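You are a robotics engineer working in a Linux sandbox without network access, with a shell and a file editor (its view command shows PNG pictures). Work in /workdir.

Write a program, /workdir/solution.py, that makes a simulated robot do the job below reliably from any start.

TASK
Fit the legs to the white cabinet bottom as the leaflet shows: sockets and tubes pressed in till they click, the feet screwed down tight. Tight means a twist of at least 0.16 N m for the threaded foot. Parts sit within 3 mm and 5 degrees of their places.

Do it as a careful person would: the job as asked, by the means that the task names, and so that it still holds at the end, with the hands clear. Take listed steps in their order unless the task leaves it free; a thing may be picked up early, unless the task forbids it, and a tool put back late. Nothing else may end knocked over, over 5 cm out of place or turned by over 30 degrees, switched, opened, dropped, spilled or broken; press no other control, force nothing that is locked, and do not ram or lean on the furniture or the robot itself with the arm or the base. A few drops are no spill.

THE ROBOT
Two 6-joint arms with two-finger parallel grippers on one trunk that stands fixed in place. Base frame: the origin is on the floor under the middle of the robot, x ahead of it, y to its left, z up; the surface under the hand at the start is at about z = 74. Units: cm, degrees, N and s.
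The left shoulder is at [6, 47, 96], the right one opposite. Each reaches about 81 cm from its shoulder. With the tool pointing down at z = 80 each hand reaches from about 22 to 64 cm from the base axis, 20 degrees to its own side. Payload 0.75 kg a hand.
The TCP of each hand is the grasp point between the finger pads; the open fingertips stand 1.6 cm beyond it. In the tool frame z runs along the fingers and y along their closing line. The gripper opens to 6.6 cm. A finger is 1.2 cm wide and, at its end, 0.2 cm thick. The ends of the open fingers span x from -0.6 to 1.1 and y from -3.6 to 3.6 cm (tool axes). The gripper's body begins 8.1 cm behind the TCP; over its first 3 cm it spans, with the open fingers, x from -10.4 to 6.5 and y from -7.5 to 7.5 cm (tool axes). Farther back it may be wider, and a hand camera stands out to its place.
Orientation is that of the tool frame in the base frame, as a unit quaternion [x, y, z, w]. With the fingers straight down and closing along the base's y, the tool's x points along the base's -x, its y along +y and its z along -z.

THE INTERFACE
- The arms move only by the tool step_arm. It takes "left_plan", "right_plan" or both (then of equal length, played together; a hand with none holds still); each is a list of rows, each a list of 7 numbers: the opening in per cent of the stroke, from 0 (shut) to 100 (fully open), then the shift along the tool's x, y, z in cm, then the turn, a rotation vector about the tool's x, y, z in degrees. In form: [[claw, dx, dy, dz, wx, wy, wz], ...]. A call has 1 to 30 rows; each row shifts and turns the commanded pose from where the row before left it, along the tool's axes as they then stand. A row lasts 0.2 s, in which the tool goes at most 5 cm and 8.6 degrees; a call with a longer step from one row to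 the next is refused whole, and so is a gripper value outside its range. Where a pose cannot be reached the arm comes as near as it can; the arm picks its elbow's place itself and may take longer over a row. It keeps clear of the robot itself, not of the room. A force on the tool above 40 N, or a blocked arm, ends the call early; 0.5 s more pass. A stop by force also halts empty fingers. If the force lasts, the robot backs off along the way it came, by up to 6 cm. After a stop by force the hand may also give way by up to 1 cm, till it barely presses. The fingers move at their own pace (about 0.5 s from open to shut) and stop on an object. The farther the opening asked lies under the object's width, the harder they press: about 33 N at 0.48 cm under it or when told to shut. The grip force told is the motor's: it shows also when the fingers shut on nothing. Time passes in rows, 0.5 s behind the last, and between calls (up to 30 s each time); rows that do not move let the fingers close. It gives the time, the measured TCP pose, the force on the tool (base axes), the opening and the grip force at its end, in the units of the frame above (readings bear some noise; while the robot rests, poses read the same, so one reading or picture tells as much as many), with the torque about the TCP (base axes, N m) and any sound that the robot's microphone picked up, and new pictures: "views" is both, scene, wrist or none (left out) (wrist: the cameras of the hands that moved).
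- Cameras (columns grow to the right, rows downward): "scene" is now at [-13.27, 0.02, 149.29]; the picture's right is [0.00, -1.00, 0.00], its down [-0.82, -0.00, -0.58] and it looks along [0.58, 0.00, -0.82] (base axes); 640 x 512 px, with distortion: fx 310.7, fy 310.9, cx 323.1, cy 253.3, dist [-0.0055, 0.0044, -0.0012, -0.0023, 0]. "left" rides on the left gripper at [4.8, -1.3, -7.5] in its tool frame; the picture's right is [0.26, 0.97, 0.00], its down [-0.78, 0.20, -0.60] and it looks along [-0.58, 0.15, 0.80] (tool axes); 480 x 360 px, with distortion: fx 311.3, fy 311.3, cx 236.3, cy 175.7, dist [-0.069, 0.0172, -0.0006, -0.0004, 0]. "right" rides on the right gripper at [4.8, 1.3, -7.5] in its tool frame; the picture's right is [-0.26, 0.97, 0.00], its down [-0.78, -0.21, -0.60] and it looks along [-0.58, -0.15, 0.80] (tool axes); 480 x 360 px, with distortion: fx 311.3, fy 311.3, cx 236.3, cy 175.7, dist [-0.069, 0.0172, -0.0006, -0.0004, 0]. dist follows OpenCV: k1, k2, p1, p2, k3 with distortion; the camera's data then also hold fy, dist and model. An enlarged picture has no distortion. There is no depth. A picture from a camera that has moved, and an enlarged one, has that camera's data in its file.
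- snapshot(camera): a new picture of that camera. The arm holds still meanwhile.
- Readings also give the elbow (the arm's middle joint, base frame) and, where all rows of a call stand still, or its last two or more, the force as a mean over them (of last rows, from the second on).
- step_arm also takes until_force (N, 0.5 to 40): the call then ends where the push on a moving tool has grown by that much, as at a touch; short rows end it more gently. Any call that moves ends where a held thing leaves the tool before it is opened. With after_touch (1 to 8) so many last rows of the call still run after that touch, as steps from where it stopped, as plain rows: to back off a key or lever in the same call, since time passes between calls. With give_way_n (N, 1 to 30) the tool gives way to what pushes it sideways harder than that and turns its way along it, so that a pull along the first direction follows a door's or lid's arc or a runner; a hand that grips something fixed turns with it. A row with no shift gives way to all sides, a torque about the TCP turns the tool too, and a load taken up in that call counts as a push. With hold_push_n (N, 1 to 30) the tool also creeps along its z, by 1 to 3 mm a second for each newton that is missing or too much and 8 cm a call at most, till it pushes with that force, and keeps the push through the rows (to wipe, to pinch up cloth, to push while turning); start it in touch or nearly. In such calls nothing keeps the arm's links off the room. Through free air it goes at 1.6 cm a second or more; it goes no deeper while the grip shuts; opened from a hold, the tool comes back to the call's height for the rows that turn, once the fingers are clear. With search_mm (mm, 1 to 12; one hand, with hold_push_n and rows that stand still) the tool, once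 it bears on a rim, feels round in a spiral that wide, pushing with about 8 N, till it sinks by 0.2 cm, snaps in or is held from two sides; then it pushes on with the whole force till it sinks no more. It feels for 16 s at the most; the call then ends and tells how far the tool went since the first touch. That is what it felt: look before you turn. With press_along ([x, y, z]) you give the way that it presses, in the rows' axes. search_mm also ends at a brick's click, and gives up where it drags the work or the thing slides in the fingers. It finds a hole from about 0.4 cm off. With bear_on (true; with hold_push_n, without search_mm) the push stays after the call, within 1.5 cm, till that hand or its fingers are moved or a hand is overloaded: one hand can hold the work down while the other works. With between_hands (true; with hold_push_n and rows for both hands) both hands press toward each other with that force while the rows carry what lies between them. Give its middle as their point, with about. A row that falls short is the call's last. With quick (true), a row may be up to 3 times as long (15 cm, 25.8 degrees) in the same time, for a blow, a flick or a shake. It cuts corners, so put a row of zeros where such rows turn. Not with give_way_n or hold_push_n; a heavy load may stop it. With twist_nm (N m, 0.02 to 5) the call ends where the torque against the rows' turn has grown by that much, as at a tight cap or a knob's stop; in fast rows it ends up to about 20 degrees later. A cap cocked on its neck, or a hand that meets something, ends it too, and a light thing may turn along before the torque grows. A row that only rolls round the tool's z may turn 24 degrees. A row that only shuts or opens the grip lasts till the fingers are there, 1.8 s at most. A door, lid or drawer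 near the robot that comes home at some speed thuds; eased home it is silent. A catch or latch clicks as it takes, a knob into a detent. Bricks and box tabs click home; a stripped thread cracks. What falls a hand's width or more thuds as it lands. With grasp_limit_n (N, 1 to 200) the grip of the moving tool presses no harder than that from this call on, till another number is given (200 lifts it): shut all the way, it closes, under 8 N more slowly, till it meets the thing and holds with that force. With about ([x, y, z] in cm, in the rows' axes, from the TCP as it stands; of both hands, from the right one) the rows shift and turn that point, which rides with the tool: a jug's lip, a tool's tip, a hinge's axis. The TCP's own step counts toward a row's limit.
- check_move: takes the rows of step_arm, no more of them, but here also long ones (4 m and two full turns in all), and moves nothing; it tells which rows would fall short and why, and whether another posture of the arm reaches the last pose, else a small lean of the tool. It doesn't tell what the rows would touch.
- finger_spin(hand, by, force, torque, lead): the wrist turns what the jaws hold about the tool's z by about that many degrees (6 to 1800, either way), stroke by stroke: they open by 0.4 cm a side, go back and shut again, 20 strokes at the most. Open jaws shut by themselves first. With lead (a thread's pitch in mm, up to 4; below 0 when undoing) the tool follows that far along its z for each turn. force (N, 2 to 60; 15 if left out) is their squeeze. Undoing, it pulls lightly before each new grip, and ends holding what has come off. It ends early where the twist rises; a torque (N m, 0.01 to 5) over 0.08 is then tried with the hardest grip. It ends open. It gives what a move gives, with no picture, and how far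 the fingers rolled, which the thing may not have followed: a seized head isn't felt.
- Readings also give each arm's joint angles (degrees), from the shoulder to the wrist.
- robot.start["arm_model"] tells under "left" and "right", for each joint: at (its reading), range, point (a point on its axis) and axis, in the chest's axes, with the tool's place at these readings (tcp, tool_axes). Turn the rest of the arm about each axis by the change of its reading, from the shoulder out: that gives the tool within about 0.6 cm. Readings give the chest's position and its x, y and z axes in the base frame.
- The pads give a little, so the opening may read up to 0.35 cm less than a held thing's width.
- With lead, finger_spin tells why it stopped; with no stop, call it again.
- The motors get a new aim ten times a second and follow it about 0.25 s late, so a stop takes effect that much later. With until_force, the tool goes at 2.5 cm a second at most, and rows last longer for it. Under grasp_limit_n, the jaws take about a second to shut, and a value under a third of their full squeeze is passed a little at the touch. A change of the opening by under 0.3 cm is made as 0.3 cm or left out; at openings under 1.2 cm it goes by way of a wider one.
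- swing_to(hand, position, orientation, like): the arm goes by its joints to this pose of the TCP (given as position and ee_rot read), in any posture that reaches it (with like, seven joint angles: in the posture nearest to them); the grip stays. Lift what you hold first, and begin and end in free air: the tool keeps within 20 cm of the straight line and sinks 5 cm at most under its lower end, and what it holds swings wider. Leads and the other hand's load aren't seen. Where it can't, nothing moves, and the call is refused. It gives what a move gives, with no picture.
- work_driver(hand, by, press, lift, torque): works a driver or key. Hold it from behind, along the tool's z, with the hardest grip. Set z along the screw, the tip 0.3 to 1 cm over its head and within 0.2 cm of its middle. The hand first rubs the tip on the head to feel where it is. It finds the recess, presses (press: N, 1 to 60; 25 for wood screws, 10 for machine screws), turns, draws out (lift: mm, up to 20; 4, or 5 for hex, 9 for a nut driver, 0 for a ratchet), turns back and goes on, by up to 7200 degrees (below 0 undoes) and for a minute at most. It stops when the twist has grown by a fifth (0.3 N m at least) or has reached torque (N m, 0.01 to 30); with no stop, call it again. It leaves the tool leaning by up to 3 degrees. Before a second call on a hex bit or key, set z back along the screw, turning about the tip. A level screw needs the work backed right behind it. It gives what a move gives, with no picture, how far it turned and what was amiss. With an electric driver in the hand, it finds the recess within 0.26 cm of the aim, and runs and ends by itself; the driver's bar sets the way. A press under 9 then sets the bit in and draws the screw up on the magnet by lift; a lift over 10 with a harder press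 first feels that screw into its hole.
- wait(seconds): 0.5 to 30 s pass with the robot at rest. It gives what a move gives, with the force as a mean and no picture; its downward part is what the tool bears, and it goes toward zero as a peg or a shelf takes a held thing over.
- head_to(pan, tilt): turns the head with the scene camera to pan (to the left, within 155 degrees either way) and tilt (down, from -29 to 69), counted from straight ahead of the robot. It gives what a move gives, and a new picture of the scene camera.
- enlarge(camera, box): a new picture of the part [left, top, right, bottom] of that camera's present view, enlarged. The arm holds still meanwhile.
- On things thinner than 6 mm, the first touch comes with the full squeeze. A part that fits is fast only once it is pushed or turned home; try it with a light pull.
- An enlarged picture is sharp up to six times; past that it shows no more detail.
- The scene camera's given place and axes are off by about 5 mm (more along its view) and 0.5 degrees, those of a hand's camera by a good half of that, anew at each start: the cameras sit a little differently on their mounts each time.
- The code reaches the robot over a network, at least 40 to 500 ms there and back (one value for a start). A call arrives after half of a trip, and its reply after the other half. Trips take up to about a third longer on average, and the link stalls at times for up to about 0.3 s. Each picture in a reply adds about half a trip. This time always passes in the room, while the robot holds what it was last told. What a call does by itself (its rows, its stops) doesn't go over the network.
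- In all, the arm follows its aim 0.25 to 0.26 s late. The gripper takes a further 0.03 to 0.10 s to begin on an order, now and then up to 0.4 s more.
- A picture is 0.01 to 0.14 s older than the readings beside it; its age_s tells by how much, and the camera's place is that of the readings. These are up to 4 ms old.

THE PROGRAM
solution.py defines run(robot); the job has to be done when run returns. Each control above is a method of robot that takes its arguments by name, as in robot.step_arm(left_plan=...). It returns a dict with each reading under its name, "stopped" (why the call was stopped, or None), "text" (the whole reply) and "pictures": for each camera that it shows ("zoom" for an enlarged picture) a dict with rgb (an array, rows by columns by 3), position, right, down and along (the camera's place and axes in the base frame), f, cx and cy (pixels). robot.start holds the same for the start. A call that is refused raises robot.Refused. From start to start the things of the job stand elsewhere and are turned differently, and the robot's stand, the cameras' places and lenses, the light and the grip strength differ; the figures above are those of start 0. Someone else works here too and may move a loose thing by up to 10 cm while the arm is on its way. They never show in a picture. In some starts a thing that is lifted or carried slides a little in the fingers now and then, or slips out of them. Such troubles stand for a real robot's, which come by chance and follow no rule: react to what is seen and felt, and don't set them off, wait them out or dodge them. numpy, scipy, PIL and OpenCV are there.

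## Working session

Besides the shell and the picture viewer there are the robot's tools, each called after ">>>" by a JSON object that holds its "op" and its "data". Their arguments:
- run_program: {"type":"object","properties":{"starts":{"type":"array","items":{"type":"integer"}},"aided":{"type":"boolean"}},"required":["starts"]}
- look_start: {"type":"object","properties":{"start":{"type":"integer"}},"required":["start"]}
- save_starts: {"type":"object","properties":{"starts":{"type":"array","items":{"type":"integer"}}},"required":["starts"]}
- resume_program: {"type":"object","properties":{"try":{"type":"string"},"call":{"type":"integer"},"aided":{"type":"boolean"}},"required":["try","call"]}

Start 0 reads:
time: 0.0
left_position: [34.23, 8.99, 100.18]
left_ee_rot: [-0.001, 1.0, 0.005, -0.003]
left_force: [-0.4, 0.2, 0.1]
left_wrist_torque: [-0.01, 0.04, -0.02]
left_finger_gap: 6.6
left_finger_force: 0.0
left_joint angles: [53.4, 23.9, 0.0, 67.7, 0.0, 89.1, 53.4]
left_elbow: [16.49, 32.89, 120.99]
right_position: [35.65, -21.91, 107.35]
right_ee_rot: [-0.001, 1.0, -0.004, -0.004]
right_force: [0.0, -0.3, -0.8]
right_wrist_torque: [0.06, -0.01, 0.0]
right_finger_gap: 6.6
right_finger_force: 0.1
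right_joint angles: [40.2, 6.1, 0.0, 79.8, 0.0, 94.8, 40.1]
right_elbow: [13.0, -41.09, 125.19]
chest position: [0.0, 0.01, 95.99]
chest axes: [[1.0, 0.0004, 0.0], [-0.0004, 1.0, 0.0], [0.0, 0.0, 1.0]]
head pan, tilt: [0.2, 54.8]
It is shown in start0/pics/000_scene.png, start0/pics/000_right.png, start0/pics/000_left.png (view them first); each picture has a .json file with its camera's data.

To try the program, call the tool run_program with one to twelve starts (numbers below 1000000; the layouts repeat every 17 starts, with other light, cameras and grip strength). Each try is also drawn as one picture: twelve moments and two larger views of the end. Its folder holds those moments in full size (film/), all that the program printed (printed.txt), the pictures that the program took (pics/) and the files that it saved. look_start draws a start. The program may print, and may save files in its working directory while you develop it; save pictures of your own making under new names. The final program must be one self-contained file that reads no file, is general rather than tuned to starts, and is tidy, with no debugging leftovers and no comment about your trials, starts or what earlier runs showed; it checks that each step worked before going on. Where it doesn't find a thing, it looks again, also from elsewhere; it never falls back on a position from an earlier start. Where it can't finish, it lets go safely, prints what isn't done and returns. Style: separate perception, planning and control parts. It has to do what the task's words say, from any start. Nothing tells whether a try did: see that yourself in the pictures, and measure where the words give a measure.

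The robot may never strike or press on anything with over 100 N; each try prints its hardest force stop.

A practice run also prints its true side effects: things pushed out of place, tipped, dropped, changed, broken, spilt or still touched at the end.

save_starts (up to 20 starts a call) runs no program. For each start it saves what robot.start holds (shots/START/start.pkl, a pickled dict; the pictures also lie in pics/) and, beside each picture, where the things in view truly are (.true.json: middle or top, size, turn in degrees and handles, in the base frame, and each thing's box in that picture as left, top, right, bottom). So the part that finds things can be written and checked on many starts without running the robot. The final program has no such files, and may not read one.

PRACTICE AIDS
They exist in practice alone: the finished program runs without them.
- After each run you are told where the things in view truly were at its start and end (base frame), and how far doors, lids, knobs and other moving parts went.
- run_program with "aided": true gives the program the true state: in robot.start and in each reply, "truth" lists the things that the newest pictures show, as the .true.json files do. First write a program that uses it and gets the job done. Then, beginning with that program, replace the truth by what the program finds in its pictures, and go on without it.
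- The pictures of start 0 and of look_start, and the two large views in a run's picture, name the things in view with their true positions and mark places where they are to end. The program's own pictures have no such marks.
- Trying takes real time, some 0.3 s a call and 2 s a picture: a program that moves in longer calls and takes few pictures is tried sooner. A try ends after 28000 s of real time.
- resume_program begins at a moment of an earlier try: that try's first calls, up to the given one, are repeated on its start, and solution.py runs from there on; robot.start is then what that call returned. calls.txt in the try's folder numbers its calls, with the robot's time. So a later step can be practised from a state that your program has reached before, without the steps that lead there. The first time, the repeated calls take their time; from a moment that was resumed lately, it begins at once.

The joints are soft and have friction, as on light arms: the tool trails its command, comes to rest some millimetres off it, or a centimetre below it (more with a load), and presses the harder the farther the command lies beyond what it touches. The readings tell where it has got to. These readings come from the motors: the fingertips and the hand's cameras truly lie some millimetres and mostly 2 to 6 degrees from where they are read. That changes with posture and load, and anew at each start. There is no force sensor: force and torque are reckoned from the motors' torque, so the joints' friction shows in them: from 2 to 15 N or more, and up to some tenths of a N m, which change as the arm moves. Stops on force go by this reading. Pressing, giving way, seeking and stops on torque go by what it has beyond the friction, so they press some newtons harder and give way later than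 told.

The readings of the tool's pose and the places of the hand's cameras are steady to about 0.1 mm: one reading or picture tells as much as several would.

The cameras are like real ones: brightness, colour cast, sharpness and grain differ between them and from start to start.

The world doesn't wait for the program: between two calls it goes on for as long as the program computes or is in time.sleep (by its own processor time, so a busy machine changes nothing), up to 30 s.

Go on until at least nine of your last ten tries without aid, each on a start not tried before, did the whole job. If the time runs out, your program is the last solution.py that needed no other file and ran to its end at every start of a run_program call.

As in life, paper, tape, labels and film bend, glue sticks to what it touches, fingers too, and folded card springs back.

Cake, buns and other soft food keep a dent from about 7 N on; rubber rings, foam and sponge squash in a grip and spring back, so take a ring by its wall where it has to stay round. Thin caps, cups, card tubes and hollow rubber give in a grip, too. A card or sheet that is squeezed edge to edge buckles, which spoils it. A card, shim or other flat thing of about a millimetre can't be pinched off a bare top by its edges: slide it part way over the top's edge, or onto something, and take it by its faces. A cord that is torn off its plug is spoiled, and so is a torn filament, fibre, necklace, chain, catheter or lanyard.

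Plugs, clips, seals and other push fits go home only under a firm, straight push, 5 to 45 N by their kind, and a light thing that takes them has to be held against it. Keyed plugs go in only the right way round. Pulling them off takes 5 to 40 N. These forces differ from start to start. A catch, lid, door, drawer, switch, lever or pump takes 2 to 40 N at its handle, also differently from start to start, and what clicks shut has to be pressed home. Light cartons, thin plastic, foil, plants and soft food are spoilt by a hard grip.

```bash
cd /workdir; ls -laR . | head -50; cat start0/pics/*.json; nproc; free -g; python3 -V
```

```text
.:
total 16
drwxr-xr-x  4 agent agent 4096 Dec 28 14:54 .
drwxr-xr-x 22 root  root  4096 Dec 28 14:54 ..
drwxr-xr-x  2 agent agent 4096 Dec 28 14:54 pics
drwxr-xr-x  3 agent agent 4096 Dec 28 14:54 start0

./pics:
total 8
drwxr-xr-x 2 agent agent 4096 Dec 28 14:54 .
drwxr-xr-x 4 agent agent 4096 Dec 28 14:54 ..

./start0:
total 12
drwxr-xr-x 3 agent agent 4096 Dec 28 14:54 .
drwxr-xr-x 4 agent agent 4096 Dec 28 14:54 ..
drwxr-xr-x 2 agent agent 4096 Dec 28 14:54 pics

./start0/pics:
total 992
drwxr-xr-x 2 agent agent   4096 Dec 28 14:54 .
drwxr-xr-x 3 agent agent   4096 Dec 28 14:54 ..
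-rw-r--r-- 1 agent agent    273 Jan  1  1970 000_left.json
-rw-r--r-- 1 agent agent 290606 Jan  1  1970 000_left.png
-rw-r--r-- 1 agent agent    277 Jan  1  1970 000_right.json
-rw-r--r-- 1 agent agent 206077 Jan  1  1970 000_right.png
-rw-r--r-- 1 agent agent    273 Jan  1  1970 000_scene.json
-rw-r--r-- 1 agent agent 493042 Jan  1  1970 000_scene.png
{"position": [29.46, 7.66, 107.61], "right": [-0.2566, 0.9664, 0.0132], "down": [0.7792, 0.1987, 0.5945], "along": [0.5718, 0.1628, -0.804], "f": 311.3, "cx": 236.3, "cy": 175.7, "fy": 311.3, "dist": [-0.069, 0.0172, -0.0006, -0.0004, 0], "model": "radial", "age_s": 0.017}{"position": [30.86, -20.72, 114.88], "right": [0.2544, 0.967, -0.0082], "down": [0.7809, -0.2004, 0.5918], "along": [0.5706, -0.1569, -0.8061], "f": 311.3, "cx": 236.3, "cy": 175.7, "fy": 311.3, "dist": [-0.069, 0.0172, -0.0006, -0.0004, 0], "model": "radial", "age_s": 0.037}{"position": [-13.27, 0.02, 149.29], "right": [0.0038, -1.0, 0.0], "down": [-0.8176, -0.0031, -0.5758], "along": [0.5758, 0.0022, -0.8176], "f": 310.7, "cx": 323.1, "cy": 253.3, "fy": 310.9, "dist": [-0.0055, 0.0044, -0.0012, -0.0023, 0], "model": "radial", "age_s": 0.041}2
               total        used        free      shared  buff/cache   available
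Mem:               3           0           3           0           0           3
Swap:              0           0           0
Python 3.13.15
```

View /workdir/start0/pics/000_scene.png

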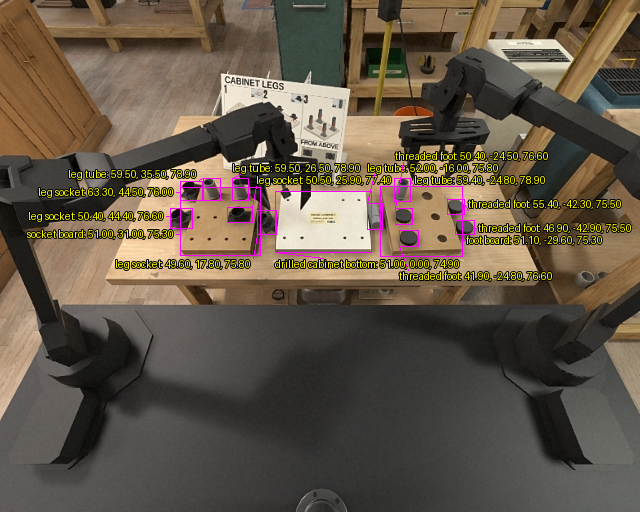

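View /workdir/start0/pics/000_left.png

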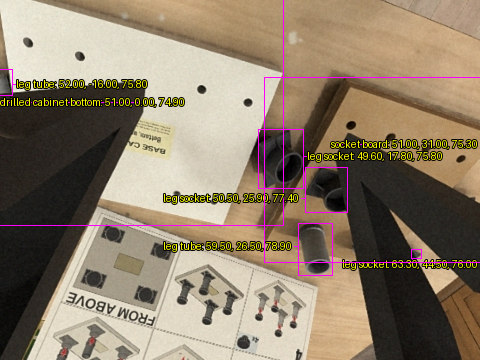

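View /workdir/start0/pics/000_right.png

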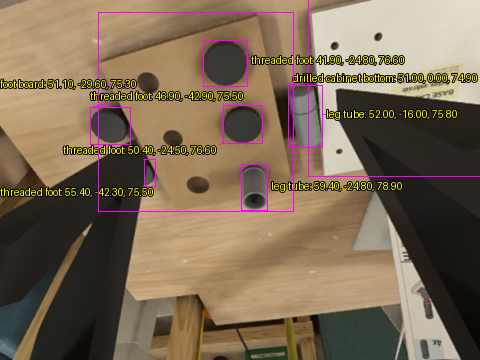

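>>> {"op": "save_starts", "data": {"starts": [0,1,2,3,4,5,6,7,8,9,10,11,12,13,14,15,16]}}

```text
shots/0: start.pkl, pics/000_scene.true.json, pics/000_right.true.json, pics/000_left.true.json
shots/1: start.pkl, pics/000_scene.true.json, pics/000_right.true.json, pics/000_left.true.json
shots/2: start.pkl, pics/000_scene.true.json, pics/000_right.true.json, pics/000_left.true.json
shots/3: start.pkl, pics/000_scene.true.json, pics/000_right.true.json, pics/000_left.true.json
shots/4: start.pkl, pics/000_scene.true.json, pics/000_right.true.json, pics/000_left.true.json
shots/5: start.pkl, pics/000_scene.true.json, pics/000_right.true.json, pics/000_left.true.json
shots/6: start.pkl, pics/000_scene.true.json, pics/000_right.true.json, pics/000_left.true.json
shots/7: start.pkl, pics/000_scene.true.json, pics/000_right.true.json, pics/000_left.true.json
shots/8: start.pkl, pics/000_scene.true.json, pics/000_right.true.json, pics/000_left.true.json
shots/9: start.pkl, pics/000_scene.true.json, pics/000_right.true.json, pics/000_left.true.json
shots/10: start.pkl, pics/000_scene.true.json, pics/000_right.true.json, pics/000_left.true.json
shots/11: start.pkl, pics/000_scene.true.json, pics/000_right.true.json, pics/000_left.true.json
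shots/12: start.pkl, pics/000_scene.true.json, pics/000_right.true.json, pics/000_left.true.json
shots/13: start.pkl, pics/000_scene.true.json, pics/000_right.true.json, pics/000_left.true.json
shots/14: start.pkl, pics/000_scene.true.json, pics/000_right.true.json, pics/000_left.true.json
shots/15: start.pkl, pics/000_scene.true.json, pics/000_right.true.json, pics/000_left.true.json
shots/16: start.pkl, pics/000_scene.true.json, pics/000_right.true.json, pics/000_left.true.json
```

>>> {"op": "look_start", "data": {"start": 1}}

```text
time: 0.0
left_position: [34.74, 6.95, 99.38]
left_ee_rot: [0.0, 1.0, 0.004, -0.003]
left_force: [-0.9, 0.2, -0.2]
left_wrist_torque: [0.0, 0.0, 0.02]
left_finger_gap: 6.6
left_finger_force: 0.1
left_joint angles: [54.3, 28.4, 0.0, 61.9, 0.0, 90.3, 54.3]
left_elbow: [17.38, 31.1, 119.49]
right_position: [41.39, -32.29, 106.25]
right_ee_rot: [-0.001, 1.0, -0.002, -0.004]
right_force: [0.4, 0.6, -0.5]
right_wrist_torque: [0.0, -0.01, 0.01]
right_finger_gap: 6.6
right_finger_force: 0.0
right_joint angles: [22.5, 5.0, 0.0, 83.4, 0.0, 92.2, 22.4]
right_elbow: [13.9, -43.7, 125.41]
chest position: [-0.01, -0.01, 96.0]
chest axes: [[1.0, 0.0, 0.0], [0.0, 1.0, 0.0], [0.0, 0.0, 1.0]]
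head pan, tilt: [-8.8, 55.4]
pictures: runs/002_start1/pics/000_scene.png, runs/002_start1/pics/000_right.png, runs/002_start1/pics/000_left.png
```

```bash
cd /workdir; cat shots/0/pics/000_scene.true.json; echo; python3 -c "
import pickle
d=pickle.load(open('shots/0/start.pkl','rb'))
for k,v in d.items():
    if k=='pictures':
        for c,p in v.items(): print(c,{a:(b if a!='rgb' else b.shape) for a,b in p.items()})
    else: print(k,':',v)
"; pip list 2>/dev/null
```

```text
{"time_s": 0.0, "things": [{"name": "drilled cabinet bottom", "centre": [51.0, 0.0, 74.9], "size": [28.0, 24.0, 1.8], "yaw": -90.0, "tilt": 0, "foot_top_z": [74.0, 75.8], "box": [275, 191, 371, 252]}, {"name": "leg socket", "centre": [50.4, 44.4, 76.6], "size": [7.0, 4.6, 3.9], "yaw": -75.0, "tilt": 15, "foot_top_z": [73.7, 79.5], "box": [170, 208, 192, 228]}, {"name": "leg socket", "centre": [50.5, 25.9, 77.4], "size": [7.0, 4.6, 3.9], "yaw": -90.0, "tilt": 0, "foot_top_z": [75.5, 79.4], "box": [227, 207, 252, 222]}, {"name": "leg socket", "centre": [63.3, 44.5, 76.0], "size": [7.0, 4.6, 3.9], "yaw": -16.0, "tilt": 0, "foot_top_z": [74.0, 77.9], "box": [180, 181, 202, 200]}, {"name": "leg socket", "centre": [49.6, 17.8, 75.8], "size": [7.0, 4.6, 3.9], "yaw": 26.0, "tilt": 31, "foot_top_z": [73.0, 78.7], "box": [257, 210, 276, 234]}, {"name": "leg tube", "centre": [59.5, 35.5, 78.9], "size": [3.8, 3.8, 8.0], "yaw": -90.0, "tilt": 0, "foot_top_z": [74.9, 82.9], "box": [203, 178, 220, 200]}, {"name": "leg tube", "centre": [59.4, -24.8, 78.9], "size": [3.8, 3.8, 8.0], "yaw": -88.0, "tilt": 0, "foot_top_z": [74.9, 82.9], "box": [394, 178, 410, 201]}, {"name": "leg tube", "centre": [59.5, 26.5, 78.9], "size": [3.8, 3.8, 8.0], "yaw": -90.0, "tilt": 0, "foot_top_z": [74.9, 82.9], "box": [232, 178, 248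, 200]}, {"name": "leg tube", "centre": [52.0, -16.0, 75.8], "size": [3.8, 3.8, 8.0], "yaw": 93.0, "tilt": 92, "foot_top_z": [73.3, 78.3], "box": [367, 203, 382, 229]}, {"name": "threaded foot", "centre": [50.4, -24.5, 76.6], "size": [4.9, 4.9, 3.0], "yaw": -88.0, "tilt": 0, "foot_top_z": [75.1, 78.2], "box": [395, 208, 412, 224]}, {"name": "threaded foot", "centre": [46.9, -42.9, 75.5], "size": [4.9, 4.9, 3.0], "yaw": 140.0, "tilt": 0, "foot_top_z": [74.0, 77.0], "box": [455, 220, 474, 234]}, {"name": "threaded foot", "centre": [41.9, -24.8, 76.6], "size": [4.9, 4.9, 3.0], "yaw": -88.0, "tilt": 0, "foot_top_z": [75.1, 78.2], "box": [399, 230, 418, 246]}, {"name": "threaded foot", "centre": [55.4, -42.3, 75.5], "size": [4.9, 4.9, 3.0], "yaw": 112.0, "tilt": 0, "foot_top_z": [74.0, 77.0], "box": [447, 199, 464, 214]}, {"name": "foot board", "centre": [51.1, -29.6, 75.3], "size": [20.0, 26.0, 2.7], "yaw": -88.0, "tilt": 0, "foot_top_z": [74.0, 76.7], "box": [380, 186, 462, 256]}, {"name": "socket board", "centre": [51.0, 31.0, 75.3], "size": [20.0, 26.0, 2.7], "yaw": -90.0, "tilt": 0, "foot_top_z": [74.0, 76.7], "box": [180, 187, 260, 255]}]}
stopped : None
text : time: 0.0
left_position: [34.23, 8.99, 100.18]
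left_ee_rot: [-0.001, 1.0, 0.005, -0.003]
left_force: [-0.4, 0.2, 0.1]
left_wrist_torque: [-0.01, 0.04, -0.02]
left_finger_gap: 6.6
left_finger_force: 0.0
left_joint angles: [53.4, 23.9, 0.0, 67.7, 0.0, 89.1, 53.4]
left_elbow: [16.49, 32.89, 120.99]
right_position: [35.65, -21.91, 107.35]
right_ee_rot: [-0.001, 1.0, -0.004, -0.004]
right_force: [0.0, -0.3, -0.8]
right_wrist_torque: [0.06, -0.01, 0.0]
right_finger_gap: 6.6
right_finger_force: 0.1
right_joint angles: [40.2, 6.1, 0.0, 79.8, 0.0, 94.8, 40.1]
right_elbow: [13.0, -41.09, 125.19]
chest position: [0.0, 0.01, 95.99]
chest axes: [[1.0, 0.0004, 0.0], [-0.0004, 1.0, 0.0], [0.0, 0.0, 1.0]]
head pan, tilt: [0.2, 54.8]
time : 0.0
left_position : [34.23, 8.99, 100.18]
left_ee_rot : [-0.001, 1.0, 0.005, -0.003]
left_force : [-0.4, 0.2, 0.1]
left_wrist_torque : [-0.01, 0.04, -0.02]
left_finger_gap : 6.6
left_finger_force : 0.0
left_joint angles : [53.4, 23.9, 0.0, 67.7, 0.0, 89.1, 53.4]
left_elbow : [16.49, 32.89, 120.99]
right_position : [35.65, -21.91, 107.35]
right_ee_rot : [-0.001, 1.0, -0.004, -0.004]
right_force : [0.0, -0.3, -0.8]
right_wrist_torque : [0.06, -0.01, 0.0]
right_finger_gap : 6.6
right_finger_force : 0.1
right_joint angles : [40.2, 6.1, 0.0, 79.8, 0.0, 94.8, 40.1]
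right_elbow : [13.0, -41.09, 125.19]
chest position : [0.0, 0.01, 95.99]
chest axes : [[1.0, 0.0004, 0.0], [-0.0004, 1.0, 0.0], [0.0, 0.0, 1.0]]
head pan, tilt : [0.2, 54.8]
scene {'position': array([-1.3270e+01,  2.0000e-02,  1.4929e+02]), 'right': array([ 0.0038, -1.    ,  0.    ]), 'down': array([-0.8176, -0.0031, -0.5758]), 'along': array([ 0.5758,  0.0022, -0.8176]), 'f': 310.7, 'cx': 323.1, 'cy': 253.3, 'fy': 310.9, 'dist': array([-0.0055,  0.0044, -0.0012, -0.0023,  0.    ]), 'model': 'radial', 'age_s': 0.041, 'rgb': (512, 640, 3)}
right {'position': array([ 30.86, -20.72, 114.88]), 'right': array([ 0.2544,  0.967 , -0.0082]), 'down': array([ 0.7809, -0.2004,  0.5918]), 'along': array([ 0.5706, -0.1569, -0.8061]), 'f': 311.3, 'cx': 236.3, 'cy': 175.7, 'fy': 311.3, 'dist': array([-0.069 ,  0.0172, -0.0006, -0.0004,  0.    ]), 'model': 'radial', 'age_s': 0.037, 'rgb': (360, 480, 3)}
left {'position': array([ 29.46,   7.66, 107.61]), 'right': array([-0.2566,  0.9664,  0.0132]), 'down': array([0.7792, 0.1987, 0.5945]), 'along': array([ 0.5718,  0.1628, -0.804 ]), 'f': 311.3, 'cx': 236.3, 'cy': 175.7, 'fy': 311.3, 'dist': array([-0.069 ,  0.0172, -0.0006, -0.0004,  0.    ]), 'model': 'radial', 'age_s': 0.017, 'rgb': (360, 480, 3)}
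arm_model : {'left': {'at': [53.42, 23.95, 0.01, 67.69, -0.05, 89.08, 53.41], 'range': [[-175.0, 175.0], [-104.0, 70.0], [0.0, 0.0], [2.0, 178.0], [-175.0, 175.0], [-105.0, 126.0], [-175.0, 175.0]], 'point': [[6.0, 47.0, -4.81], [6.0, 47.0, 0.0], [6.0, 47.0, 0.0], [16.5, 32.85, 25.0], [28.42, 16.8, 24.43], [34.37, 8.77, 24.14], [34.3, 8.88, 13.67]], 'axis': [[0.0, 0.0, -1.0], [0.803, 0.596, 0.0], [0.0, 0.0, 0.0], [0.803, 0.596, 0.0], [-0.5958, 0.8026, 0.0286], [0.803, 0.596, 0.0008], [0.0068, -0.0106, 0.9999]], 'slides': [False, False, False, False, False, False, False], 'tcp': [34.25, 8.98, 4.17], 'tool_axes': [[-1.0, -0.0007, 0.006], [-0.0006, 0.9999, 0.0106], [-0.006, 0.0106, -0.9999]]}, 'right': {'at': [40.22, 6.12, 0.0, 79.79, -0.02, 94.77, 40.06], 'range': [[-175.0, 175.0], [-104.0, 70.0], [0.0, 0.0], [2.0, 178.0], [-175.0, 175.0], [-105.0, 126.0], [-175.0, 175.0]], 'point': [[6.0, -47.0, -4.8], [6.0, -47.0, 0.0], [6.0, -47.0, 0.0], [12.96, -41.11, 29.19], [28.2, -28.23, 30.62], [35.81, -21.79, 31.33], [35.72, -21.87, 20.86]], 'axis': [[0.0, 0.0, 1.0], [-0.6457, 0.7636, 0.0], [0.0, 0.0, 0.0], [-0.6457, 0.7636, 0.0], [0.7616, 0.6441, 0.0712], [-0.6457, 0.7636, -0.0003], [-0.009, -0.008, -0.9999]], 'slides': [False, False, False, False, False, False, False], 'tcp': [35.64, -21.95, 11.36], 'tool_axes': [[-1.0, -0.0019, 0.0082], [-0.002, 1.0, -0.008], [-0.0082, -0.008, -0.9999]]}}
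```

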